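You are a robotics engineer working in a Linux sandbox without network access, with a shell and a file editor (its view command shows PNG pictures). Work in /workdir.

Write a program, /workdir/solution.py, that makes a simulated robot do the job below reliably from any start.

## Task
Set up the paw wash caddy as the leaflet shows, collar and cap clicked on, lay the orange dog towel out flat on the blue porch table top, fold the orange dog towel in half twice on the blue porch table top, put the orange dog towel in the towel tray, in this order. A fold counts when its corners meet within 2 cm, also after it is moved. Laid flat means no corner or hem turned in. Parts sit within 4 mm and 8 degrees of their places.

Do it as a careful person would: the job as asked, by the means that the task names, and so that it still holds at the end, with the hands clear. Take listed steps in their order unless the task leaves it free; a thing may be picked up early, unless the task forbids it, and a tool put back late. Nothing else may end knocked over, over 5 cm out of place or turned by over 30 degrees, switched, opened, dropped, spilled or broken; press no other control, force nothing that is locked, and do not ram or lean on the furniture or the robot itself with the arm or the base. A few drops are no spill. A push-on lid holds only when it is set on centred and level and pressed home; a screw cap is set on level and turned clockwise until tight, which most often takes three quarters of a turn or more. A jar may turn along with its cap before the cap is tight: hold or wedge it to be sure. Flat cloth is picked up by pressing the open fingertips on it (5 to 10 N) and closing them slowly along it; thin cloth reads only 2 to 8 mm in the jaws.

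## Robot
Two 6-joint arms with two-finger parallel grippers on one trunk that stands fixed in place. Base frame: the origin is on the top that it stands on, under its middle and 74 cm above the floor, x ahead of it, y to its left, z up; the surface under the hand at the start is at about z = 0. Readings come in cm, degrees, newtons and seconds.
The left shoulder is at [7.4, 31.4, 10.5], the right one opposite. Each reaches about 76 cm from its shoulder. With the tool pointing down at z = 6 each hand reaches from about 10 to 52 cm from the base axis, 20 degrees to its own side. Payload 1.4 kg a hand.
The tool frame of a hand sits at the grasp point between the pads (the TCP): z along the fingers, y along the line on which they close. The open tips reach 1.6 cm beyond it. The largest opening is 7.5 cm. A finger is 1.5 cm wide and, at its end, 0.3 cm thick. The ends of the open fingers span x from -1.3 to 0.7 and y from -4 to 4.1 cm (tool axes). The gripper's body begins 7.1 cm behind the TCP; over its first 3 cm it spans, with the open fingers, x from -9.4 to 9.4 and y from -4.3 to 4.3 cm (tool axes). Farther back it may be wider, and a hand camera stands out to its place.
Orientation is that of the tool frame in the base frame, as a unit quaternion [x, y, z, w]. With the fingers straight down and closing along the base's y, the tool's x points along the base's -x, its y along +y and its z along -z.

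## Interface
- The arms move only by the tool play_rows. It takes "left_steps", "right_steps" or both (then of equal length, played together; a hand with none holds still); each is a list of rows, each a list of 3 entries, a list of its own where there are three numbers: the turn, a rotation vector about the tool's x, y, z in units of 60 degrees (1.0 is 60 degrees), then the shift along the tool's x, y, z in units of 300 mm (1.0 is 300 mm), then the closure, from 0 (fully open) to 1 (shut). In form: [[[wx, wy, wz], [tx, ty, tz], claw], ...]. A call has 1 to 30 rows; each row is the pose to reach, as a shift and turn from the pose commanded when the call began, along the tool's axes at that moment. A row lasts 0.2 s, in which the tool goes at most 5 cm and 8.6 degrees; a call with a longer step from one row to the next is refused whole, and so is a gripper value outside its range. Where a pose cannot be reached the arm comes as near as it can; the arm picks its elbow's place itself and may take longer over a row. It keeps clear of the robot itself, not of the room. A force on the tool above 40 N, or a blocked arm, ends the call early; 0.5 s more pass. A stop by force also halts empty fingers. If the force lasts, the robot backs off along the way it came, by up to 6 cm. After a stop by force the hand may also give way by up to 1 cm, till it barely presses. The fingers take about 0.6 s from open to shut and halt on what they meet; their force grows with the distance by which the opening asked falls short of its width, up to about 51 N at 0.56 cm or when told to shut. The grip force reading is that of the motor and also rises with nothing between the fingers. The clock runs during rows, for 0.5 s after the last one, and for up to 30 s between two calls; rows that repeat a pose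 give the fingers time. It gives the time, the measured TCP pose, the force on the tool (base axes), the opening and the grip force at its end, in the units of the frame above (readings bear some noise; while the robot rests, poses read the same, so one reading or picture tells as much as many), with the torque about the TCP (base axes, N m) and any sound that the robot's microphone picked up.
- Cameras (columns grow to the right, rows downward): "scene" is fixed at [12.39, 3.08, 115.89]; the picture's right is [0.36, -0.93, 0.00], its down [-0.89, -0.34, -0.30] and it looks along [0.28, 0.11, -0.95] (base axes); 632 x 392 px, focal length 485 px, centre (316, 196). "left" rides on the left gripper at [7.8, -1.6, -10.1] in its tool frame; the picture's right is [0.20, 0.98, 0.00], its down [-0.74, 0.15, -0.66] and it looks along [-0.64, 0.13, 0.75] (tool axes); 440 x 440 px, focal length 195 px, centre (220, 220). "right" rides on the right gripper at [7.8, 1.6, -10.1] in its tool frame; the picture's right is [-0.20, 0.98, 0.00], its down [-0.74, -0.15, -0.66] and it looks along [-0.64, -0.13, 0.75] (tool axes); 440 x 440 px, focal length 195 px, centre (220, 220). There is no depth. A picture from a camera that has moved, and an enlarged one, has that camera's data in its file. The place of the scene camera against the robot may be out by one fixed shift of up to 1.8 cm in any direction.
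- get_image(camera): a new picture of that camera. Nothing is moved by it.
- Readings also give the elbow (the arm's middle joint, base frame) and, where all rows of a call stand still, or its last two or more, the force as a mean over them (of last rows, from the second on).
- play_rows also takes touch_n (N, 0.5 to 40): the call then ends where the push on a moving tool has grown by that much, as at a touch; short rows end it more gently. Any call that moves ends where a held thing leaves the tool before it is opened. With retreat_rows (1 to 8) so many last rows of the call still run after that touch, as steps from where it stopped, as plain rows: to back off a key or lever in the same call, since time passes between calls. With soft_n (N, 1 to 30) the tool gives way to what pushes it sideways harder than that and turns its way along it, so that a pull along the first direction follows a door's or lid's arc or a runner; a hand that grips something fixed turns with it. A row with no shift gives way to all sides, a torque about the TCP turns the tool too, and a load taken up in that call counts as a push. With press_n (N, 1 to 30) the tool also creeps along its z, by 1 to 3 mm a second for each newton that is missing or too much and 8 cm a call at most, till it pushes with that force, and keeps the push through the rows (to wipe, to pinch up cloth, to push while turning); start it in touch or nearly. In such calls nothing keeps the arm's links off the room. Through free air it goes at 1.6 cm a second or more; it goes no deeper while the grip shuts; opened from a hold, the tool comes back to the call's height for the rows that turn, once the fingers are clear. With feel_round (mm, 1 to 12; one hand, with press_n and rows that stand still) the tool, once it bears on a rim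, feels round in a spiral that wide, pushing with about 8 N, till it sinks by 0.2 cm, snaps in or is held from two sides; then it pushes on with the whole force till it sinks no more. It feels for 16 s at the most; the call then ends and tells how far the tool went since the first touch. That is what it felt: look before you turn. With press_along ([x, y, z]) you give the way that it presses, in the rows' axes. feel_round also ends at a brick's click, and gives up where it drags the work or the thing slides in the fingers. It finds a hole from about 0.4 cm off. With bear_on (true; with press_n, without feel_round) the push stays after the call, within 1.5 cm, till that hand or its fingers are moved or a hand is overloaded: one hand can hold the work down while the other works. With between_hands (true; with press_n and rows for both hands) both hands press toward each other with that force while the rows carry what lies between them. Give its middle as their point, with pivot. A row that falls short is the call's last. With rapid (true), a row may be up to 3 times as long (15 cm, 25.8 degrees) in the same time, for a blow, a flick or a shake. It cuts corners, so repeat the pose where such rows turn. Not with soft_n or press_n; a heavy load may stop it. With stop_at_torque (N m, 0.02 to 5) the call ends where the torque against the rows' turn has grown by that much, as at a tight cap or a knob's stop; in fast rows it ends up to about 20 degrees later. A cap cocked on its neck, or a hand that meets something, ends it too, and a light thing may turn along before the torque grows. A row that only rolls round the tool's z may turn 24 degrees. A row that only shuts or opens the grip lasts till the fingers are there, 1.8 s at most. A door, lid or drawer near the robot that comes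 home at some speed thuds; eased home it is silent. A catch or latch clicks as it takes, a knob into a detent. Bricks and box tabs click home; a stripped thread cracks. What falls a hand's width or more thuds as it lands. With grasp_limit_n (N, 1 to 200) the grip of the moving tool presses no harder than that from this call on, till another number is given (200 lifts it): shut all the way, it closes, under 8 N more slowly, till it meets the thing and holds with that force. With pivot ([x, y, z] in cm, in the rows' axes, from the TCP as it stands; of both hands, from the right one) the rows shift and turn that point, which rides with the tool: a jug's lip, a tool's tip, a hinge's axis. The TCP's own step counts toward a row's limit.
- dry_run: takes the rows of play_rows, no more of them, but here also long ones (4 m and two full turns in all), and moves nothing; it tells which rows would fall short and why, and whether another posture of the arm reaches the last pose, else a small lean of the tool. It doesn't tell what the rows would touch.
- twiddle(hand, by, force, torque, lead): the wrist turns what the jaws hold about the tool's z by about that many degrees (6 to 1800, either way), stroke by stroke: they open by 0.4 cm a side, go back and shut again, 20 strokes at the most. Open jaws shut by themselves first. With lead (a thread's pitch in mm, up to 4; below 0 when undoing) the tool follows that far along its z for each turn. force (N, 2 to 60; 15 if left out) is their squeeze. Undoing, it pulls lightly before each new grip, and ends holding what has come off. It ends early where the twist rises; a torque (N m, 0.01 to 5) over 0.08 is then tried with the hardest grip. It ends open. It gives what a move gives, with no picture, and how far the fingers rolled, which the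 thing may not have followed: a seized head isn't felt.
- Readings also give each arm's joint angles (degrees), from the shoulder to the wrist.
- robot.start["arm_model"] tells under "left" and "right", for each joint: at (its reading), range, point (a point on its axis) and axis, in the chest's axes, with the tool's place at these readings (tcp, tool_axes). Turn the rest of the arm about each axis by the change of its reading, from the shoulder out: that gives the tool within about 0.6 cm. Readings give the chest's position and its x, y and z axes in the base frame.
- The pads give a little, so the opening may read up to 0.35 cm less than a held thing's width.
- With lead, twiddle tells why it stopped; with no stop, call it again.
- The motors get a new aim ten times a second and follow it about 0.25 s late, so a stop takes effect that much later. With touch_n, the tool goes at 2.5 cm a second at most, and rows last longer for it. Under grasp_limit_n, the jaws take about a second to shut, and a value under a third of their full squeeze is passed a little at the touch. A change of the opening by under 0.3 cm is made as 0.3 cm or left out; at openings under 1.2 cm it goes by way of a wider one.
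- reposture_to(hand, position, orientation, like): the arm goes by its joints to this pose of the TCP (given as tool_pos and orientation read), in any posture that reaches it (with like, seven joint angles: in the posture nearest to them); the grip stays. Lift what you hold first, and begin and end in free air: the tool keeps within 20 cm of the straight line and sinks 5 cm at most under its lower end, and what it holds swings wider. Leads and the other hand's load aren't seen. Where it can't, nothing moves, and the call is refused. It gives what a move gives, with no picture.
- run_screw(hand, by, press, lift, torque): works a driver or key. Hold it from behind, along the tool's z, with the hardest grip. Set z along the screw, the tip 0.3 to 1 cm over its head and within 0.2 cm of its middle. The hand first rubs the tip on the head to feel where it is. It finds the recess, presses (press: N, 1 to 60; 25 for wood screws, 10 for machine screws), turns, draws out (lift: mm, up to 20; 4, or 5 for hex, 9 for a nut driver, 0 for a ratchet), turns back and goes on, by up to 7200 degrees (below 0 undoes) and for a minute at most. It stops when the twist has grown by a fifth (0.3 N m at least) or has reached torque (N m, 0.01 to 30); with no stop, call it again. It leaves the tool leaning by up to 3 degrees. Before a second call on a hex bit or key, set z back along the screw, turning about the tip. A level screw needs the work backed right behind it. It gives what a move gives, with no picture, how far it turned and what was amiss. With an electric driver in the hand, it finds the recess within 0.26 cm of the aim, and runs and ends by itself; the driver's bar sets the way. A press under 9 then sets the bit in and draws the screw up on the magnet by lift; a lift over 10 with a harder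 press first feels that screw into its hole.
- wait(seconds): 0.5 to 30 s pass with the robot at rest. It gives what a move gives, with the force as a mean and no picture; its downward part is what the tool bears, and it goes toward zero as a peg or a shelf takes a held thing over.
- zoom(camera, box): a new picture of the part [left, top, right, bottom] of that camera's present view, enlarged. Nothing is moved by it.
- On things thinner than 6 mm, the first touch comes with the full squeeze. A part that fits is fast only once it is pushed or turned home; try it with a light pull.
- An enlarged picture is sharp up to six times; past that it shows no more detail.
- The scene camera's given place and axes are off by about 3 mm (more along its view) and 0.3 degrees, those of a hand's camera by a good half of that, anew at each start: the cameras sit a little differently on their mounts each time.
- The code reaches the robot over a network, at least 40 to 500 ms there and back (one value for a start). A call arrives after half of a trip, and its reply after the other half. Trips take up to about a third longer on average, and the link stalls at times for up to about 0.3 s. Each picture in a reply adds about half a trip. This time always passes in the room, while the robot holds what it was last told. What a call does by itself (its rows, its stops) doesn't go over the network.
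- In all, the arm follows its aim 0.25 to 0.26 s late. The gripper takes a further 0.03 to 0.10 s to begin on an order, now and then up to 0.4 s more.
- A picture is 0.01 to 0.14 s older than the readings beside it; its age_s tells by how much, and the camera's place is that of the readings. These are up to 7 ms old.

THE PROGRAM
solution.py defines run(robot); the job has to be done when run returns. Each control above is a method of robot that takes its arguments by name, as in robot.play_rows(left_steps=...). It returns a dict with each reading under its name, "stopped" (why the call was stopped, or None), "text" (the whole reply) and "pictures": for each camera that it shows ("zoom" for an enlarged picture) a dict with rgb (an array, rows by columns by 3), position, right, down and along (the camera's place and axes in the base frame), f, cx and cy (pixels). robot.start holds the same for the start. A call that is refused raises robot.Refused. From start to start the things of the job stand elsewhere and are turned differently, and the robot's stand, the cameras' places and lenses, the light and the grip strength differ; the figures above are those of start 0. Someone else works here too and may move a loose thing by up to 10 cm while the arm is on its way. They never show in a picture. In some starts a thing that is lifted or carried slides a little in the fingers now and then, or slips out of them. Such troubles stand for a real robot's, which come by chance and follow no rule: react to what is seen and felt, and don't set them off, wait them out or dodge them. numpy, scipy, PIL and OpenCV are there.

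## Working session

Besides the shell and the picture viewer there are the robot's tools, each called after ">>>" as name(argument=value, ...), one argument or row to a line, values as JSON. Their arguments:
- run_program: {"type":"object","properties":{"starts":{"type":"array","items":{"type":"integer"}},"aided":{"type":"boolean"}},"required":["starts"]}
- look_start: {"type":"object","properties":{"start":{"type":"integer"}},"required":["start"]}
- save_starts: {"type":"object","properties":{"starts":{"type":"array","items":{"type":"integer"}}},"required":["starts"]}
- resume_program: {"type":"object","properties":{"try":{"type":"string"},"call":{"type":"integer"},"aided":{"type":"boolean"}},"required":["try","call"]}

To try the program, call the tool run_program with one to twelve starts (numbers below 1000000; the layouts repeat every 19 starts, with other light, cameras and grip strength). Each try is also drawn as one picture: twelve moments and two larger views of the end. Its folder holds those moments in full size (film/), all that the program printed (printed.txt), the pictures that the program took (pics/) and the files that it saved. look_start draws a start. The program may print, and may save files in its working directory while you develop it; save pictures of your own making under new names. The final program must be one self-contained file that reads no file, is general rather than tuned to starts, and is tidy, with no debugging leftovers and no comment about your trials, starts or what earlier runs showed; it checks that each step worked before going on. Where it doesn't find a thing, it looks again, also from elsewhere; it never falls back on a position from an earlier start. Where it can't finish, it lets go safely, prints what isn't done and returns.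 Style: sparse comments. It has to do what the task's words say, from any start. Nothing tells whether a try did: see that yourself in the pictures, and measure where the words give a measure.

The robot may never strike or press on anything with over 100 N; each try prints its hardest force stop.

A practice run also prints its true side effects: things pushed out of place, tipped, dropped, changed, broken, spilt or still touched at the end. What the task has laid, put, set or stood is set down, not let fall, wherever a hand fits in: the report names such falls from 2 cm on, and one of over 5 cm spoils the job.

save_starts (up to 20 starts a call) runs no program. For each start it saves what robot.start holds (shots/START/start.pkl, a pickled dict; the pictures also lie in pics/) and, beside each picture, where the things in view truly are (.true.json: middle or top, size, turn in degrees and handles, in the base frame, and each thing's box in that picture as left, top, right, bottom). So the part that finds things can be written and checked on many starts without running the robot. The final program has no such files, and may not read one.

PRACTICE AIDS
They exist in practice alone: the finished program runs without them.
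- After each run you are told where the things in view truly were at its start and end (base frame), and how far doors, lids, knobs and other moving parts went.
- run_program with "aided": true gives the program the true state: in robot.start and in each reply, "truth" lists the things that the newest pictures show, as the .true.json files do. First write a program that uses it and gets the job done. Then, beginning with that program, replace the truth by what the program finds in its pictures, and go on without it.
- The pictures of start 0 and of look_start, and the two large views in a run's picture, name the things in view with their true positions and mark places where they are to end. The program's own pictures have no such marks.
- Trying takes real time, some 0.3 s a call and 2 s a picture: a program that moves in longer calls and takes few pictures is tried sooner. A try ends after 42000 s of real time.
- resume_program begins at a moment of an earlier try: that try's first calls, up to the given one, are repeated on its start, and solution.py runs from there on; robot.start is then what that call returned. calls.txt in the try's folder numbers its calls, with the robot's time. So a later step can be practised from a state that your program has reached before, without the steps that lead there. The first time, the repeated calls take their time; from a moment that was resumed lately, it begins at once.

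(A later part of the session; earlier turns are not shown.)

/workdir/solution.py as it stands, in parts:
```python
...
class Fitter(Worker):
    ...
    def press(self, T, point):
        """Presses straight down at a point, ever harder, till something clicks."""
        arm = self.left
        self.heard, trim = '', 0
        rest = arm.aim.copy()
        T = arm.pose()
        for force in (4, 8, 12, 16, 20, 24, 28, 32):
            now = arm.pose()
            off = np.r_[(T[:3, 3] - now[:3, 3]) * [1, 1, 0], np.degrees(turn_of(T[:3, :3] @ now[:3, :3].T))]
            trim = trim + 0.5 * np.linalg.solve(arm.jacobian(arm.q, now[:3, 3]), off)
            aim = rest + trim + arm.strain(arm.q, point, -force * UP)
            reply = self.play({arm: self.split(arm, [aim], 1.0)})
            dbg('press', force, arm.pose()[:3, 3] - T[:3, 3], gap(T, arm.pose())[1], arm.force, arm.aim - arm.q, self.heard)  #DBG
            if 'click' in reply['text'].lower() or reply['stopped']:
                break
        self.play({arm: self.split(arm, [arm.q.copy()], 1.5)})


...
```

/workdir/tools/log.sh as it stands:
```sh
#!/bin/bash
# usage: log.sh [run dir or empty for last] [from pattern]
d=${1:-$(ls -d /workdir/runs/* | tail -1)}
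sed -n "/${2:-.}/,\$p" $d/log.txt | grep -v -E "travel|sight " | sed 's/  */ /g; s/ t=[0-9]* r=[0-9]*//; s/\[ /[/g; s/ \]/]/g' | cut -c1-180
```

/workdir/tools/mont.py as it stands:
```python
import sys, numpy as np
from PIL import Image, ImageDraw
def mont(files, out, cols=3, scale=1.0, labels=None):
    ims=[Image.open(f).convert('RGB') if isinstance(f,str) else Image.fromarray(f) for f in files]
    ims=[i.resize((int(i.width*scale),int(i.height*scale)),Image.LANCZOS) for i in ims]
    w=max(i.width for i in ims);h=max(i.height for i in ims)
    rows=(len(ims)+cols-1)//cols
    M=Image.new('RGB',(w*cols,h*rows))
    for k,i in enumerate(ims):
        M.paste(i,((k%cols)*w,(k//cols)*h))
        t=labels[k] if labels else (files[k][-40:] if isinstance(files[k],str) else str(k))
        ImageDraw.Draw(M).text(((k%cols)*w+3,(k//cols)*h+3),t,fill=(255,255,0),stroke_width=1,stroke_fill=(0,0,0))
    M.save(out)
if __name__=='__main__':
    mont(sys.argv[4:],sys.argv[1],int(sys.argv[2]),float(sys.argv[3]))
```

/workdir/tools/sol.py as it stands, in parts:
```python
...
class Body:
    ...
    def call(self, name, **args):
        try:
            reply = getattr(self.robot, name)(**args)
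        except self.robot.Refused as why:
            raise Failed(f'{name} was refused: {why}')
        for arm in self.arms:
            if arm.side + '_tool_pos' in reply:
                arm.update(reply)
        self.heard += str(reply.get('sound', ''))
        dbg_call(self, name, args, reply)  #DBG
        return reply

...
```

```bash
cd /workdir && tools/log.sh | grep -v -E "held|seat"
```

```text
[70] plan liner [2.02 40. 36.41]
[72] see liner [0.17 -0.01 0.03] 0.76 0.83
[75] see liner [-0.04 0.03 0.07] 0.78 0.83
[75] at grasp [-0.74 -0.29 -0.66] 1.6112110489391462
[77] see liner [-0.02 -0.02 0.06] 0.74 0.82
[77] at grasp [-0.02 -0.05 0.04] 0.24701582509549533
[78] grip 4.09 4.4 8.2
[79] gripped [0.01 0.07 -0.07] [0.82 -0.62] 0.81 2.5 [-0.05 0.06 0.04]
[87] hover [-0.36 0.09 -0.07] [12.9 0.96]
[90] hover [-0.16 0.25 1.11] [10.69 0.6]
[93] hover [-0.05 -0.15 1.03] [11.15 0.81]
[96] hover [-0.13 -0.02 1.14] [10.96 0.69]
[97] in [-0. -0.14 -0.65] [11.21 0.92] [-0.34 -1.97 0.97 -1.27 -0.77 -0.57]
[98] in [-0.08 0.02 -1.49] [3.52 0.2] [-0.23 -1.89 1. -1.36 0.09 -0.29]
[99] entered? [0.19 0.03 -1.51] [1.74 0.04]
[101] in [-0.49 0.05 -6.31] [1.19 0.04] want -6.8
[103] plan collar [2.6 20. 18.26]
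[105] see collar [-0.27 -0.11 0.19] 1.0 0.87
[108] see collar [-0.14 -0.09 0.06] 0.98 0.86
[108] at grasp [-0.24 0.04 -0.05] 0.7593738829821391
[109] grip 5.77 6.0 35.8
[110] gripped [-0.05 -0.06 -0.02] [0. 0.23] 0.97 0.3 [-0.28 0.12 0.18]
[118] hover [0.04 -0.27 2.6] [-8.16 -0.2]
[121] hover [0.01 0. 2.39] [-7.98 -1.02]
[122] in [0.04 -0.09 -0.63] [-7.81 -0.25] [-0.3 0.87 1.26 -1.26 -0.65 0.19]
[123] in [0.12 -0.01 -0.9] [-0.27 0.1] [-0.24 1.03 -0.24 0.4 0.52 0.06]
[124] entered? [0.04 -0.02 -0.87] [0.16 0.14]
[126] in [0.05 -0.01 -0.8] [-0.68 0.02] want -1.5499999999999996
[127] press 4 [-0.06 -0.01 -0.09] 0.13929572035958537 [3.4 0.4 5.6] [-0.2 0.29 1.95 0.02 0.45 -0.15] 
[128] press 8 [-0.1 0.02 -0.19] 0.1173657225443617 [0. 0.5 7.1] [-0.2 1.69 2.46 1.24 0.37 -0.17] 
[129] press 12 [-0.12 0.02 -0.2] 0.20408540421921623 [0.1 0.2 10.5] [-0.22 3.1 3.14 2.25 0.26 -0.24] 
[130] press 16 [-0.16 0.04 -0.31] 0.3635426081445225 [0. 0.7 14.4] [-0.21 4.39 3.82 3.21 0.18 -0.24] 
[131] reply play_rows None {'heard': 'snap'}
[131] press 20 [-0.23 0.04 -0.46] 0.5530075077477394 [1.3 0.1 20.2] [-0.14 5.71 4.37 4.09 0.29 -0.31] 
[132] press 24 [-0.33 0.01 -0.54] 0.7083311920549964 [-0.9 0.8 22.3] [-0.15 7.11 4.97 4.81 0.33 -0.37] 
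[133] press 28 [-0.5 -0.02 -1.01] 1.5086307616666166 [-0.1 0.4 24.8] [-0.18 8.07 5.53 5.37 0.19 -0.4] 
[134] press 32 [-0.51 0.07 -1.28] 1.5158610737126785 [1.3 -0.2 29.] [-0.1 9.22 6.14 5.72 0.1 -0.38] 
[135] in [0.03 -0.03 -1.04] [-1.17 0.07] want -1.3499999999999996
[137] plan soap [1.16 40. 7.33]
[139] see soap [0.02 0.02 0.04] 0.56 0.74
[142] see soap [-0.07 -0.1 0.11] 0.85 0.28
[142] at grasp [0.3 0.07 0.3] 0.660497242996891
[144] see soap [0.03 0.03 0.01] 0.85 0.32
[144] at grasp [0.09 -0.13 0.02] 0.48301439685415626
[145] grip 3.72 3.8 36.7
[146] gripped [0.01 -0.09 0.01] [0.04 -0.27] 0.88 0.2 [-0.02 0.11 0.18]
[154] hover [-0.9 0.22 0.79] [11.41 -1.03]
[157] hover [-0.07 -0.07 1.53] [10.35 -0.74]
[158] in [0.09 0.12 -0.28] [10.81 -1.25] [0.22 0.79 0.9 -1.62 0.28 0.23]
[159] in [-0.17 0.02 -1.98] [4.25 -0.41] [0.12 -2.24 0.97 -1.88 -0.6 -0.03]
[160] entered? [-0.18 0.02 -1.99] [4.31 -0.41]
[162] in [0.2 -0.02 -2.5] [-0.78 0.16] want -2.7
[164] plan brush [2.36 32. -17.09]
[166] see brush [0.06 -0.13 -0.06] 0.97 0.53
[169] see brush [0.19 0.01 0.04] 0.84 0.49
[169] at grasp [-0.3 -0.03 -0.31] 1.1042552468418085
[171] see brush [-0.02 -0.01 0.03] 0.97 0.48
[171] at grasp [-0.04 0.04 0.07] 0.3778701203312244
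[172] grip 2.26 2.4 33.1
[173] gripped [-0.04 0.08 0.02] [-0.01 0.27] 0.93 0.4 [0.02 -0.18 0.03]
[181] hover [-0.3 -0.06 1.16] [11.5 0.48]
[184] hover [-0.07 -0.14 0.98] [11.17 1.52]
[187] hover [-0.15 0.27 1.07] [11.07 0.47]
[190] hover [-0.2 -0.1 0.85] [11.28 1.06]
[191] in [0.02 -0.01 -0.43] [11.04 0.78] [-0.32 1.04 0.45 -0.78 0.09 -0.38]
[192] in [-0.06 0.09 -1.48] [3.65 0.45] [-0.05 -1.5 0.77 -1.15 -0.02 0.38]
[193] entered? [-0.11 0.06 -1.41] [2.14 0.43]
[195] in [0.15 0.01 -2.42] [-0.34 -0.1] want -2.7
[197] plan balm [1.88 20. -22.34]
[199] see balm [-0.05 -0.01 0.05] 0.82 0.84
[202] see balm [0.08 0.02 -0.02] 0.91 0.78
[202] at grasp [-0.01 0.16 -0.06] 0.15702550525923803
[203] grip 2.51 2.6 32.4
[204] gripped [0.04 0.11 -0.01] [0.07 0.03] 0.82 0.2 [-0.04 -0.1 -0.03]
[212] hover [0.45 0.07 0.7] [10.92 -1.04]
[215] hover [-0.08 -0.01 1.] [10.92 -1.18]
[216] in [0.02 -0.06 -0.27] [10.81 -1.2] [0.22 1.12 0.31 -0.41 0.07 -0.]
[217] in [-0.08 -0.01 -1.48] [3.9 -0.22] [0.1 -2.07 1.21 -1.26 -0.01 -0.17]
[218] entered? [-0.31 0.01 -1.46] [6.45 -0.62]
[220] in [-0.35 0.01 -2.38] [0.14 -0.19] want -2.7
[222] plan cap [2.6 20. 39.65]
[224] see cap [-0.47 -0.45 0.03] 1.0 0.86
[227] see cap [0.02 0.18 0.02] 1.0 0.83
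[227] at grasp [0.01 -0.34 -0.4] 0.4881693671002325
[229] see cap [-0.02 0.01 0.01] 0.98 0.81
[229] at grasp [-0.07 -0.03 0.04] 0.32851746096619533
[230] grip 2.51 2.5135642904730178 26.2
[231] gripped [0.01 -0.02 0.01] [-0.03 0.01] 1.0 -1.6 [-0.3 0.29 0.01]
[239] hover [0.11 0.21 0.78] [-6.81 0.8]
[242] hover [-0.4 -0.01 0.79] [-5.55 0.3]
[245] hover [-0.24 0.06 0.77] [-5.23 0.83]
[246] in [0.16 -0. 0.15] [-5.3 0.5] [0.44 1.56 0.66 -0.81 0.62 0.47]
[247] in [0.53 -0.06 0.13] [-2.04 0.14] [0.27 2.54 0.52 0.1 0.15 0.1]
[248] entered? [0.53 -0.06 0.09] [1.11 -0.2]
[252] hover [0.22 0.05 0.91] [-6.19 0.31]
[255] hover [-0.16 -0.13 0.86] [-5.42 0.9]
[258] hover [-0.24 0.07 0.73] [-5.07 0.28]
[259] in [0.03 -0.05 -0.3] [-4.99 0.67] [0.25 1.16 0.31 -0.35 -0.55 -0.4]
[260] in [0.14 0.03 -1.39] [-0.36 -0.09] [0.23 1.13 -0.9 1.09 0.24 -0.44]
[261] entered? [0.03 0.02 -1.4] [4.46 -0.59]
[263] in [-0.02 -0.04 -1.31] [-1.1 0.24] want -1.9000000000000001
[264] press 4 [-0.06 0.01 -0.08] 0.1361058328319434 [2.1 0.5 6.4] [0.16 0.31 1.48 0.61 -0.29 0.17] 
[265] press 8 [-0.08 0.02 -0.17] 0.1978544247942283 [1.8 -0.9 8.8] [0.18 1.41 2.19 2.03 -0.23 0.27] 
[266] press 12 [-0.13 0.02 -0.28] 0.13496260207250446 [0.3 0.3 11.1] [0.15 2.66 2.65 3.62 -0.27 0.24] 
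[267] press 16 [-0.17 0.04 -0.32] 0.3211299649638809 [0.4 0.6 15.9] [0.13 3.82 3.46 4.84 -0.41 0.27] 
[268] reply play_rows None {'heard': 'snap'}
[268] press 20 [-0.45 0.1 -0.46] 1.0028713301234056 [0. 0.9 18.8] [0.12 4.97 4.16 5.49 -0.58 0.3] 
[269] press 24 [-0.6 0.14 -0.61] 1.441612704996751 [0.2 0.5 21.6] [0.11 6.07 4.94 6.02 -0.73 0.35] 
[270] press 28 [-0.59 0.13 -1.13] 1.812100838114776 [-0.3 0. 23.5] [0.09 6.7 5.5 7.03 -0.84 0.37] 
[271] press 32 [-0.51 0.18 -1.19] 1.6022371723129205 [0.5 0.1 27.9] [0.16 7.69 6.48 7.35 -0.98 0.45] 
[272] in [0.05 0.06 -1.6] [-1.65 0.13] want -1.7000000000000002
```

```bash
cd /workdir
sed -i "s/reply.get('sound', '')/reply.get('heard', '')/; /dbg('SOUND'/d" src/b_arm.py; sed -i "s/if 'click' in reply\['text'\].lower() or reply\['stopped'\]:/if 'snap' in self.heard or 'click' in self.heard or reply['stopped']:/" src/n_fit.py; ls runs/014_start2/ck*; cd runs/014_start2; python3 ../../tools/mont.py ../../v/a.png 4 1 d0110* d0124* d0146* d0173* d0204* d0231* d0245_base* d0261*
```

```text
runs/014_start2/ck_balm_222.pkl
runs/014_start2/ck_brush_197.pkl
runs/014_start2/ck_cap_274.pkl
runs/014_start2/ck_collar_137.pkl
runs/014_start2/ck_liner_103.pkl
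runs/014_start2/ck_soap_164.pkl
runs/014_start2/ck_tookbalm_206.pkl
runs/014_start2/ck_tookbrush_175.pkl
runs/014_start2/ck_tookcap_233.pkl
runs/014_start2/ck_tookcollar_112.pkl
runs/014_start2/ck_tookliner_81.pkl
runs/014_start2/ck_tooksoap_148.pkl
```

View /workdir/v/a.png

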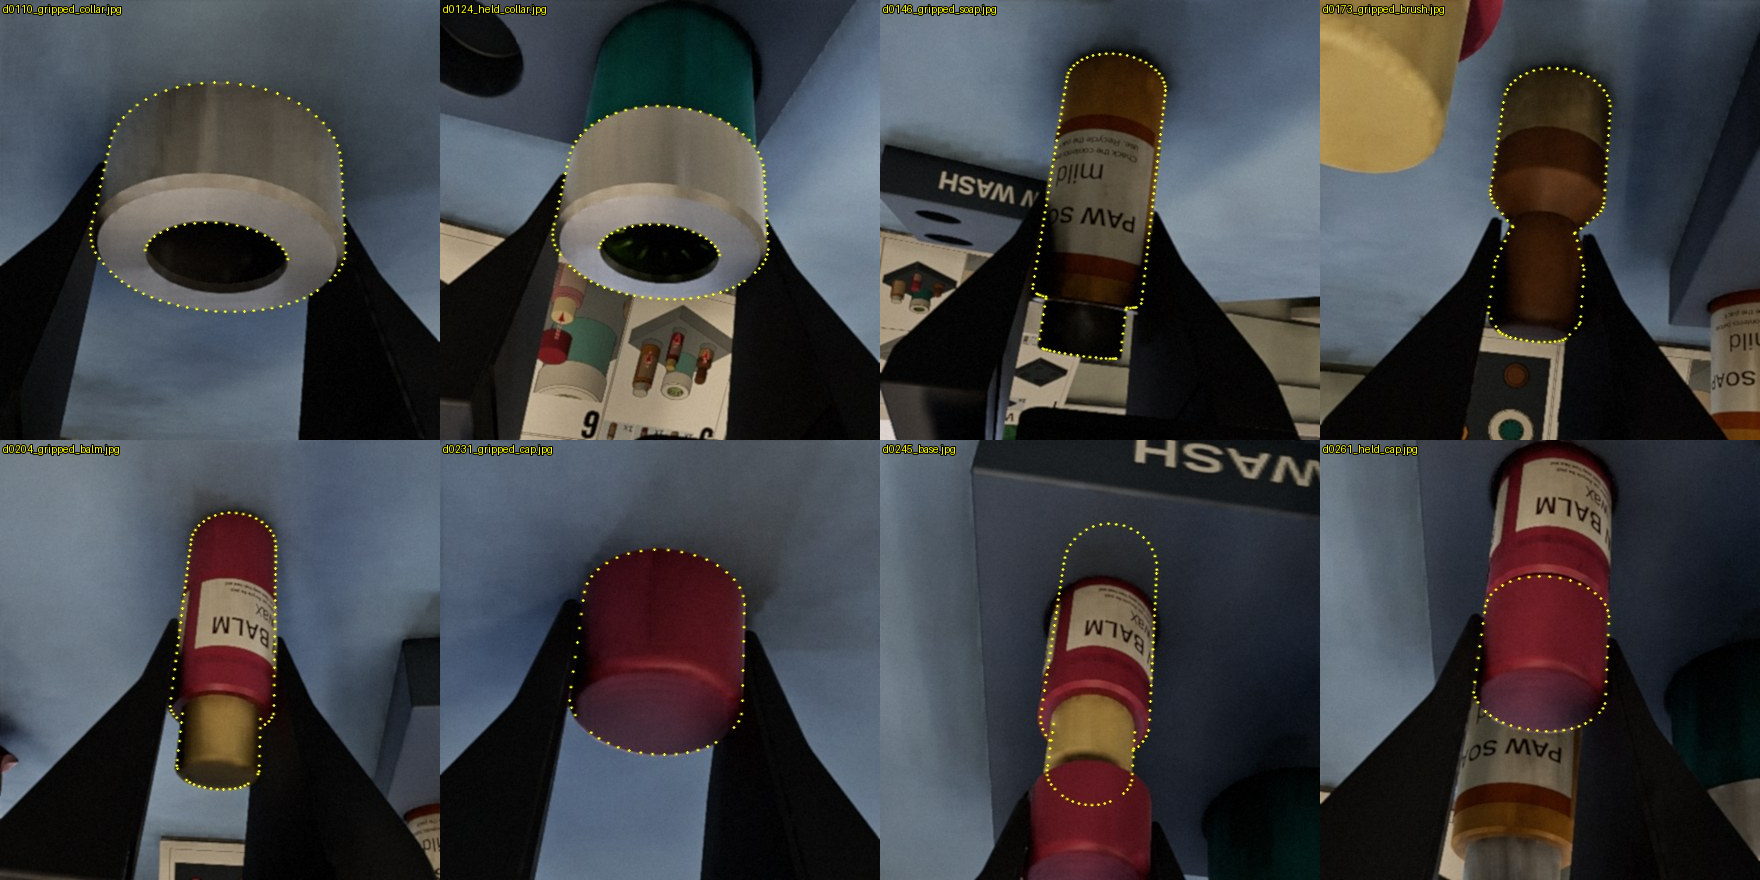

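```bash
cd /workdir && ls && wc -l src/* && cat src/a_geom.py src/b_arm.py
```

```text
pics
runs
shots
solution.py
src
start0
tools
v
  129 src/a_geom.py
  259 src/b_arm.py
   59 src/c_edges.py
  130 src/d_caddy.py
   79 src/dbg.py
  132 src/e_parts.py
  136 src/f_find.py
  188 src/m_job.py
  316 src/n_fit.py
 1428 total
"""Sets up the paw wash caddy, then spreads and folds the dog towel and puts it in its tray."""
import cv2
import numpy as np
from scipy import ndimage
from scipy.optimize import least_squares
from scipy.spatial.transform import Rotation

UP = np.array([0.0, 0.0, 1.0])


class Failed(Exception):
    pass


def vec(*v):
    return np.array(v, float)


def unit(v):
    return v / (np.linalg.norm(v, axis=-1, keepdims=True) + 1e-12)


def turn(w):
    """Rotation matrix of a rotation vector (radians)."""
    return cv2.Rodrigues(np.asarray(w, float))[0]


def turn_of(R):
    return Rotation.from_matrix(R).as_rotvec()


def frame(p, R):
    T = np.eye(4)
    T[:3, :3], T[:3, 3] = R, p
    return T


def upright(p):
    return frame(p, np.eye(3))


def twist(x):
    return frame(x[:3], turn(x[3:6]))


def inv(T):
    return frame(-T[:3, :3].T @ T[:3, 3], T[:3, :3].T)


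def apply(T, X):
    return np.asarray(X, float) @ T[:3, :3].T + T[:3, 3]


def shifted(T, d):
    return frame(T[:3, 3] + d, T[:3, :3])


def blend(A, B, t):
    R = turn(t * turn_of(B[:3, :3] @ A[:3, :3].T)) @ A[:3, :3]
    return frame(A[:3, 3] + t * (B[:3, 3] - A[:3, 3]), R)


def gap(A, B):
    """Distance (cm) and angle (degrees) between two poses."""
    return np.linalg.norm(A[:3, 3] - B[:3, 3]), np.degrees(np.linalg.norm(turn_of(A[:3, :3].T @ B[:3, :3])))


def heading(v):
    return np.degrees(np.arctan2(v[1], v[0]))


def toward(deg):
    return vec(np.cos(np.radians(deg)), np.sin(np.radians(deg)), 0)


def wrap(deg, period=360):
    return (deg + period / 2) % period - period / 2


def hand_pose(p, yaw, pitch, roll=0.0):
    """Fingers down, leaning by pitch toward the heading yaw, then rolled about themselves."""
    y, t, r = np.radians([yaw, pitch, roll])
    return frame(p, turn([0, 0, y]) @ turn([0, -t, 0]) @ np.diag([-1.0, 1, -1]) @ turn([0, 0, r]))


class View:
    """A picture with its camera; T maps camera axes (right, down, along) to the room."""

    def __init__(self, rgb, T, f, c):
        self.rgb, self.T, self.f, self.c = rgb, T, f, np.asarray(c, float)

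    @classmethod
    def of(cls, pic):
        R = Rotation.from_matrix(np.array([pic['right'], pic['down'], pic['along']], float).T).as_matrix()
        return cls(np.asarray(pic['rgb']), frame(pic['position'], R), pic['f'], (pic['cx'] - 0.5, pic['cy'] - 0.5))

    def at(self, T):
        return View(self.rgb, T, self.f, self.c)

    @property
    def eye(self):
        return self.T[:3, 3]

    def project(self, X):
        d = (np.asarray(X, float) - self.eye) @ self.T[:3, :3]
        return self.c + self.f * d[..., :2] / np.maximum(d[..., 2:], 0.1)

    def ray(self, uv):
        d = (np.asarray(uv, float) - self.c) / self.f
        return np.concatenate([d, np.ones_like(d[..., :1])], -1) @ self.T[:3, :3].T

    def on_plane(self, uv, z):
        d = self.ray(uv)
        return self.eye + d * ((z - self.eye[2]) / np.minimum(d[..., 2:], -1e-3))

    def inside(self, uv, margin=1.0):
        h, w = self.rgb.shape[:2]
        return ((uv[..., 0] > margin) & (uv[..., 0] < w - 1 - margin)
                & (uv[..., 1] > margin) & (uv[..., 1] < h - 1 - margin))


def sample(img, uv):
    """Bilinear look-up of img at an array of (column, row) points."""
    flat = np.asarray(uv, np.float32).reshape(-1, 2)
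    n = len(flat)
    grid = np.zeros((n // 1000 + 1, 1000, 2), np.float32)
    grid.reshape(-1, 2)[:n] = np.clip(flat, -1e4, 1e4)
    out = cv2.remap(img, grid, None, cv2.INTER_LINEAR, borderMode=cv2.BORDER_REPLICATE)
    return out.reshape((-1,) + img.shape[2:])[:n].reshape(np.shape(uv)[:-1] + img.shape[2:])
JOINTS = [0, 1, 3, 4, 5, 6]
DRAG = vec(0.18, 1.0, 0.7, 0.7, 0.5, 0.45)
STIFFNESS = np.radians([80, 80, 80, 10, 10, 10])
RUN_UP = vec(0.5, 0.9, 0.9, 1.0, 0.9, 1.0)
OPEN = 7.5
DEG6 = vec(1, 1, 1, *np.radians([1, 1, 1]))


class Arm:
    """Kinematics and state of one arm. `errors` holds base shift, joint offsets and camera shift."""

    def __init__(self, side, start):
        self.side = side
        self.out = 1 if side == 'left' else -1
        m = start['arm_model'][side]
        chest = np.array(start['chest position'], float)
        self.zero = np.array(m['at'], float)[JOINTS]
        self.range = np.array(m['range'], float)[JOINTS]
        self.points = np.array(m['point'], float)[JOINTS] + chest
        self.axes = unit(np.array(m['axis'], float)[JOINTS])
        self.tool = frame(m['tcp'] + chest, Rotation.from_matrix(np.array(m['tool_axes']).T).as_matrix())
        self.base = self.points[0] * [1, 1, 0]
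        self.errors = np.zeros(18)
        self.claw = 0.0
        self.lag = np.array([-DRAG, DRAG])
        self.update(start)
        self.aim = self.q.copy()
        self.synced = False
        self.mount = inv(self.read) @ View.of(start['pictures'][side]).T

    def update(self, reply):
        s = self.side
        self.read = frame(reply[s + '_tool_pos'], Rotation.from_quat(reply[s + '_orientation']).as_matrix())
        rounded = np.array(reply[s + '_joint angles'], float)[JOINTS]
        exact = self.solve(self.read, rounded)
        self.q = rounded if exact is None else (rounded + exact) / 2
        self.force = np.array(reply[s + '_contact_force'], float)
        self.opening = reply[s + '_opening']

    def chain(self, q):
        R, t, points, axes = np.eye(3), np.zeros(3), [], []
        for point, axis, a in zip(self.points, self.axes, np.radians(q - self.zero)):
            points.append(R @ point + t)
            axes.append(R @ axis)
            Q = turn(axis * a)
            R, t = R @ Q, R @ (point - Q @ point) + t
        return frame(t, R) @ self.tool, np.array(points), np.array(axes)

    def solve(self, T, q):
        q = np.array(q, float)
        for _ in range(20):
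            now, points, axes = self.chain(q)
            e = np.r_[T[:3, 3] - now[:3, 3], 20 * turn_of(T[:3, :3] @ now[:3, :3].T)]
            if np.abs(e).max() < 2e-3:
                return q
            J = np.vstack([np.cross(axes, now[:3, 3] - points).T, 20 * axes.T])
            step = np.linalg.solve(J.T @ J + 0.05 * np.eye(6), J.T @ e)
            q += np.degrees(step * min(1, 0.5 / np.abs(step).max()))
        return None

    def stand(self, errors):
        return frame(self.base, np.eye(3)) @ twist(errors[:6] * DEG6) @ frame(-self.base, np.eye(3))

    def pose(self, q=None, errors=None):
        """Where the tool truly is at these readings."""
        errors = self.errors if errors is None else errors
        return self.stand(errors) @ self.chain((self.q if q is None else q) + errors[6:12])[0]

    def lens(self, errors=None):
        return self.mount @ twist((self.errors if errors is None else errors)[12:] * DEG6)

    def camera(self, q=None, errors=None):
        return self.pose(q, errors) @ self.lens(errors)

    def ik(self, T, near=None, margin=3.5):
        """Readings at which the tool truly has this pose, or None."""
        if near is None:
            bearing = heading(T[:3, 3] - self.base)
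            near = vec(self.axes[0, 2] * bearing, 30, 85, 45, 90, 0)
            for roll in (0, 70, -70):
                q = self.ik(T, near + [0, 0, 0, 0, 0, roll], margin)
                if q is not None:
                    return q
            return None
        q = self.solve(inv(self.stand(self.errors)) @ T, near + self.errors[6:12])
        if q is None:
            return None
        q -= self.errors[6:12]
        return q if (q > self.range[:, 0] + margin).all() and (q < self.range[:, 1] - margin).all() else None

    def trail(self, way):
        """How far each joint stays behind its aim when it moves this way (1 or -1)."""
        return np.where(way > 0, self.lag[1], self.lag[0])

    def learn(self, way):
        """Takes the present lag as that of the joints that have just come this way (0: unknown)."""
        lag = np.clip(self.aim - self.q, -2.5 * DRAG - 0.3, 2.5 * DRAG + 0.3)
        change = np.where(way == 0, 0, lag - self.trail(way))
        self.lag = self.lag + change * np.where([way < 0, way > 0], 1.0, 0.5)
        middle = self.lag.mean(0)
        half = np.clip((self.lag[1] - self.lag[0]) / 2, 0.6 * DRAG, 1.6 * DRAG)
        middle = np.where(way == 0, middle, lag - way * half)
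        self.lag = np.array([middle - half, middle + half])

    def jacobian(self, q, point):
        """Shift (cm) and turn (degrees) of a point of the room that rides with the tool, per degree."""
        _, points, axes = self.chain(q + self.errors[6:12])
        stand = self.stand(self.errors)
        axes = axes @ stand[:3, :3].T
        return np.vstack([np.radians(1) * np.cross(axes, point - apply(stand, points)).T, axes.T])

    def strain(self, q, point, force):
        """How far the aim has to lie beyond q for the tool to exert this force at that point."""
        return self.jacobian(q, point)[:3].T @ force / np.radians(100) / STIFFNESS

    def bearing(self, p):
        return heading(p - self.base)

    def links(self, q=None):
        """Balls (centres, radii) that wrap the arm up to the wrist."""
        P = apply(self.stand(self.errors), self.chain((self.q if q is None else q) + self.errors[6:12])[1])
        P[0, 2] = 0
        balls = [(a + t * (b - a), r) for a, b, r in zip(P[:-1], P[1:], (5, 5, 6, 4.5, 4.5))
                 for t in np.linspace(0, 1, int(np.linalg.norm(b - a) / 3) + 2)]
        return np.array([c for c, _ in balls]), np.array([r for _, r in balls], float)


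def hand_shape(opening):
    """Balls (centres in tool axes, radii) that wrap the fingers and the gripper's body."""
    balls = []
    for z in np.arange(1.2, -6.1, -0.8):
        thick = np.interp(-z, [-1.6, 5.5], [0.2, 1.15])
        heel = np.interp(-z, [-1.6, 2.5, 4, 5.2], [-1.1, -5, -6.5, -9.4])
        for x in np.linspace(0.5 - thick, heel + thick, int((0.5 - heel) / 1.2) + 2):
            balls += [(x, s * (opening / 2 + thick), z, thick + 0.15) for s in (1, -1)]
    balls += [(x, y, -7.4, 1.4) for x in np.linspace(-8.2, -0.6, 5) for y in np.linspace(-4, 4, 5)]
    balls += [(-4.4, 0, z, 3.3) for z in (-10, -13, -16)]
    balls = np.array(balls)
    return balls[:, :3], balls[:, 3]


def hand_balls(arm, opening):
    centres, radii = hand_shape(opening)
    eye = arm.mount[:3, 3] - 1.1 * arm.mount[:3, 2]
    rod = [eye + t * (vec(-2, 0, -12) - eye) for t in (0, 0.25, 0.45, 0.65, 0.85)]
    return np.vstack([centres, rod]), np.r_[radii, 1.9, 1, 1, 1, 1]


class Body:
    """Both arms, moved through rows that are worked out in joint angles."""

    def __init__(self, robot):
        self.robot = robot
        self.left, self.right = Arm('left', robot.start), Arm('right', robot.start)
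        self.arms = (self.left, self.right)
        self.heard = ''

    def call(self, name, **args):
        try:
            reply = getattr(self.robot, name)(**args)
        except self.robot.Refused as why:
            raise Failed(f'{name} was refused: {why}')
        for arm in self.arms:
            if arm.side + '_tool_pos' in reply:
                arm.update(reply)
        self.heard += str(reply.get('heard', ''))
        dbg_call(self, name, args, reply)  #DBG
        return reply

    def sync(self, arm):
        """After a stop the commanded pose is unknown: command one outright."""
        T = arm.chain(np.clip(arm.aim, arm.range[:, 0] + 2, arm.range[:, 1] - 2))[0]
        self.call('reposture_to', hand=arm.side, position=T[:3, 3].tolist(),
                  orientation=Rotation.from_matrix(T[:3, :3]).as_quat().tolist(),
                  like=np.insert(arm.q, 2, 0).tolist())
        arm.aim, arm.synced = arm.solve(T, arm.aim), True

    def play(self, paths, claws=None, **options):
        """paths: {arm: joint angles, one set a row}. Returns the last reply; ends at a stop."""
        n = max(len(p) for p in paths.values())
        for arm, claw in (claws or {}).items():
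            arm.claw = claw
        for first in range(0, n, 30):
            args = dict(options)
            for arm, path in paths.items():
                part = [path[min(k, len(path) - 1)] for k in range(first, min(n, first + 30))]
                back = inv(arm.chain(arm.aim)[0])
                steps = [back @ arm.chain(q)[0] for q in part]
                args[arm.side + '_steps'] = [[(np.degrees(turn_of(D[:3, :3])) / 60).tolist(),
                                              (D[:3, 3] / 30).tolist(), float(arm.claw)] for D in steps]
                arm.aim = np.array(part[-1])
            reply = self.call('play_rows', **args)
            short = any('out of reach' in key for key in reply)
            if reply['stopped'] or short or 'press_n' in options:
                for arm in paths:
                    arm.aim, arm.synced = arm.q.copy(), False
                reply['stopped'] = reply['stopped'] or (short and 'out of reach') or None
                break
        return reply

    @staticmethod
    def split(arm, stops, speed):
        """Rows through these joint angles, at most `speed` cm each."""
        rows, last = [], arm.aim
        for q in stops:
            far, angle = gap(arm.chain(last)[0], arm.chain(q)[0])
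            swing = np.abs(q - last).max()
            n = int(max(far / speed, angle / min(6.0, 3 * speed), swing / min(5.0, 3 * speed))) + 1
            rows += [last + (q - last) * k / n for k in range(1, n + 1)]
            last = q
        return rows

    @staticmethod
    def line(arm, poses, step=2.0, begin=None):
        """Joint angles along straight lines through true poses."""
        q = arm.q if begin is None else begin
        last, out = arm.pose(q), []
        for T in poses:
            far, angle = gap(last, T)
            n = int(max(far / step, angle / 6)) + 1
            for k in range(1, n + 1):
                q = arm.ik(blend(last, T, k / n), q, margin=2.5 if k == n else 0.5)
                if q is None:
                    raise Failed(f'the {arm.side} hand cannot reach {np.round(T[:3, 3])}')
                out.append(q)
            last = T
        return out

    @staticmethod
    def lead(arm, path):
        """Adds to a path what each joint needs to overcome its friction."""
        out, last, ahead = [], arm.q, np.clip(arm.aim - arm.q, *arm.lag)
        for q in path:
            ahead = np.clip(ahead + 12 * DRAG * (q - last), *arm.lag)
            out.append(np.clip(q + ahead, arm.range[:, 0] + 1.2, arm.range[:, 1] - 1.2))
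            last = q
        return out

    def follow(self, arm, path, speed=3.0, claw=None, **options):
        rows = self.split(arm, self.lead(arm, path), speed)
        return self.play({arm: rows}, None if claw is None else {arm: claw}, **options)

    def move(self, arm, *poses, speed=3.0, claw=None, **options):
        return self.follow(arm, self.line(arm, poses, 0.8 * speed), speed, claw, **options)

    def arrive(self, arm, T, away):
        """Backs off toward `away` and comes to T in one run of every joint, so that their lag repeats."""
        back, goal = self.line(arm, [shifted(T, away), T], 99)[-2:]
        way = np.where(goal >= back, 1, -1)
        back = goal - way * np.maximum(np.abs(goal - back), RUN_UP)
        aims = [back + arm.trail(np.where(way * (back - arm.q) < 0, -way, way)), back + arm.trail(way), goal + arm.trail(way)]
        rows = self.split(arm, aims[:1], 1.5) + aims[:1] + [aims[1] + t * (aims[2] - aims[1]) for t in (0.25, 0.5, 0.75, 1, 1, 1)]
        reply = self.play({arm: rows})
        if not reply['stopped']:
            arm.learn(way)
        return reply

    def grip(self, arm, width, rows=3, **options):
        return self.play({arm: [arm.aim] * rows}, {arm: float(np.clip(1 - width / OPEN, 0, 1))}, **options)
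```

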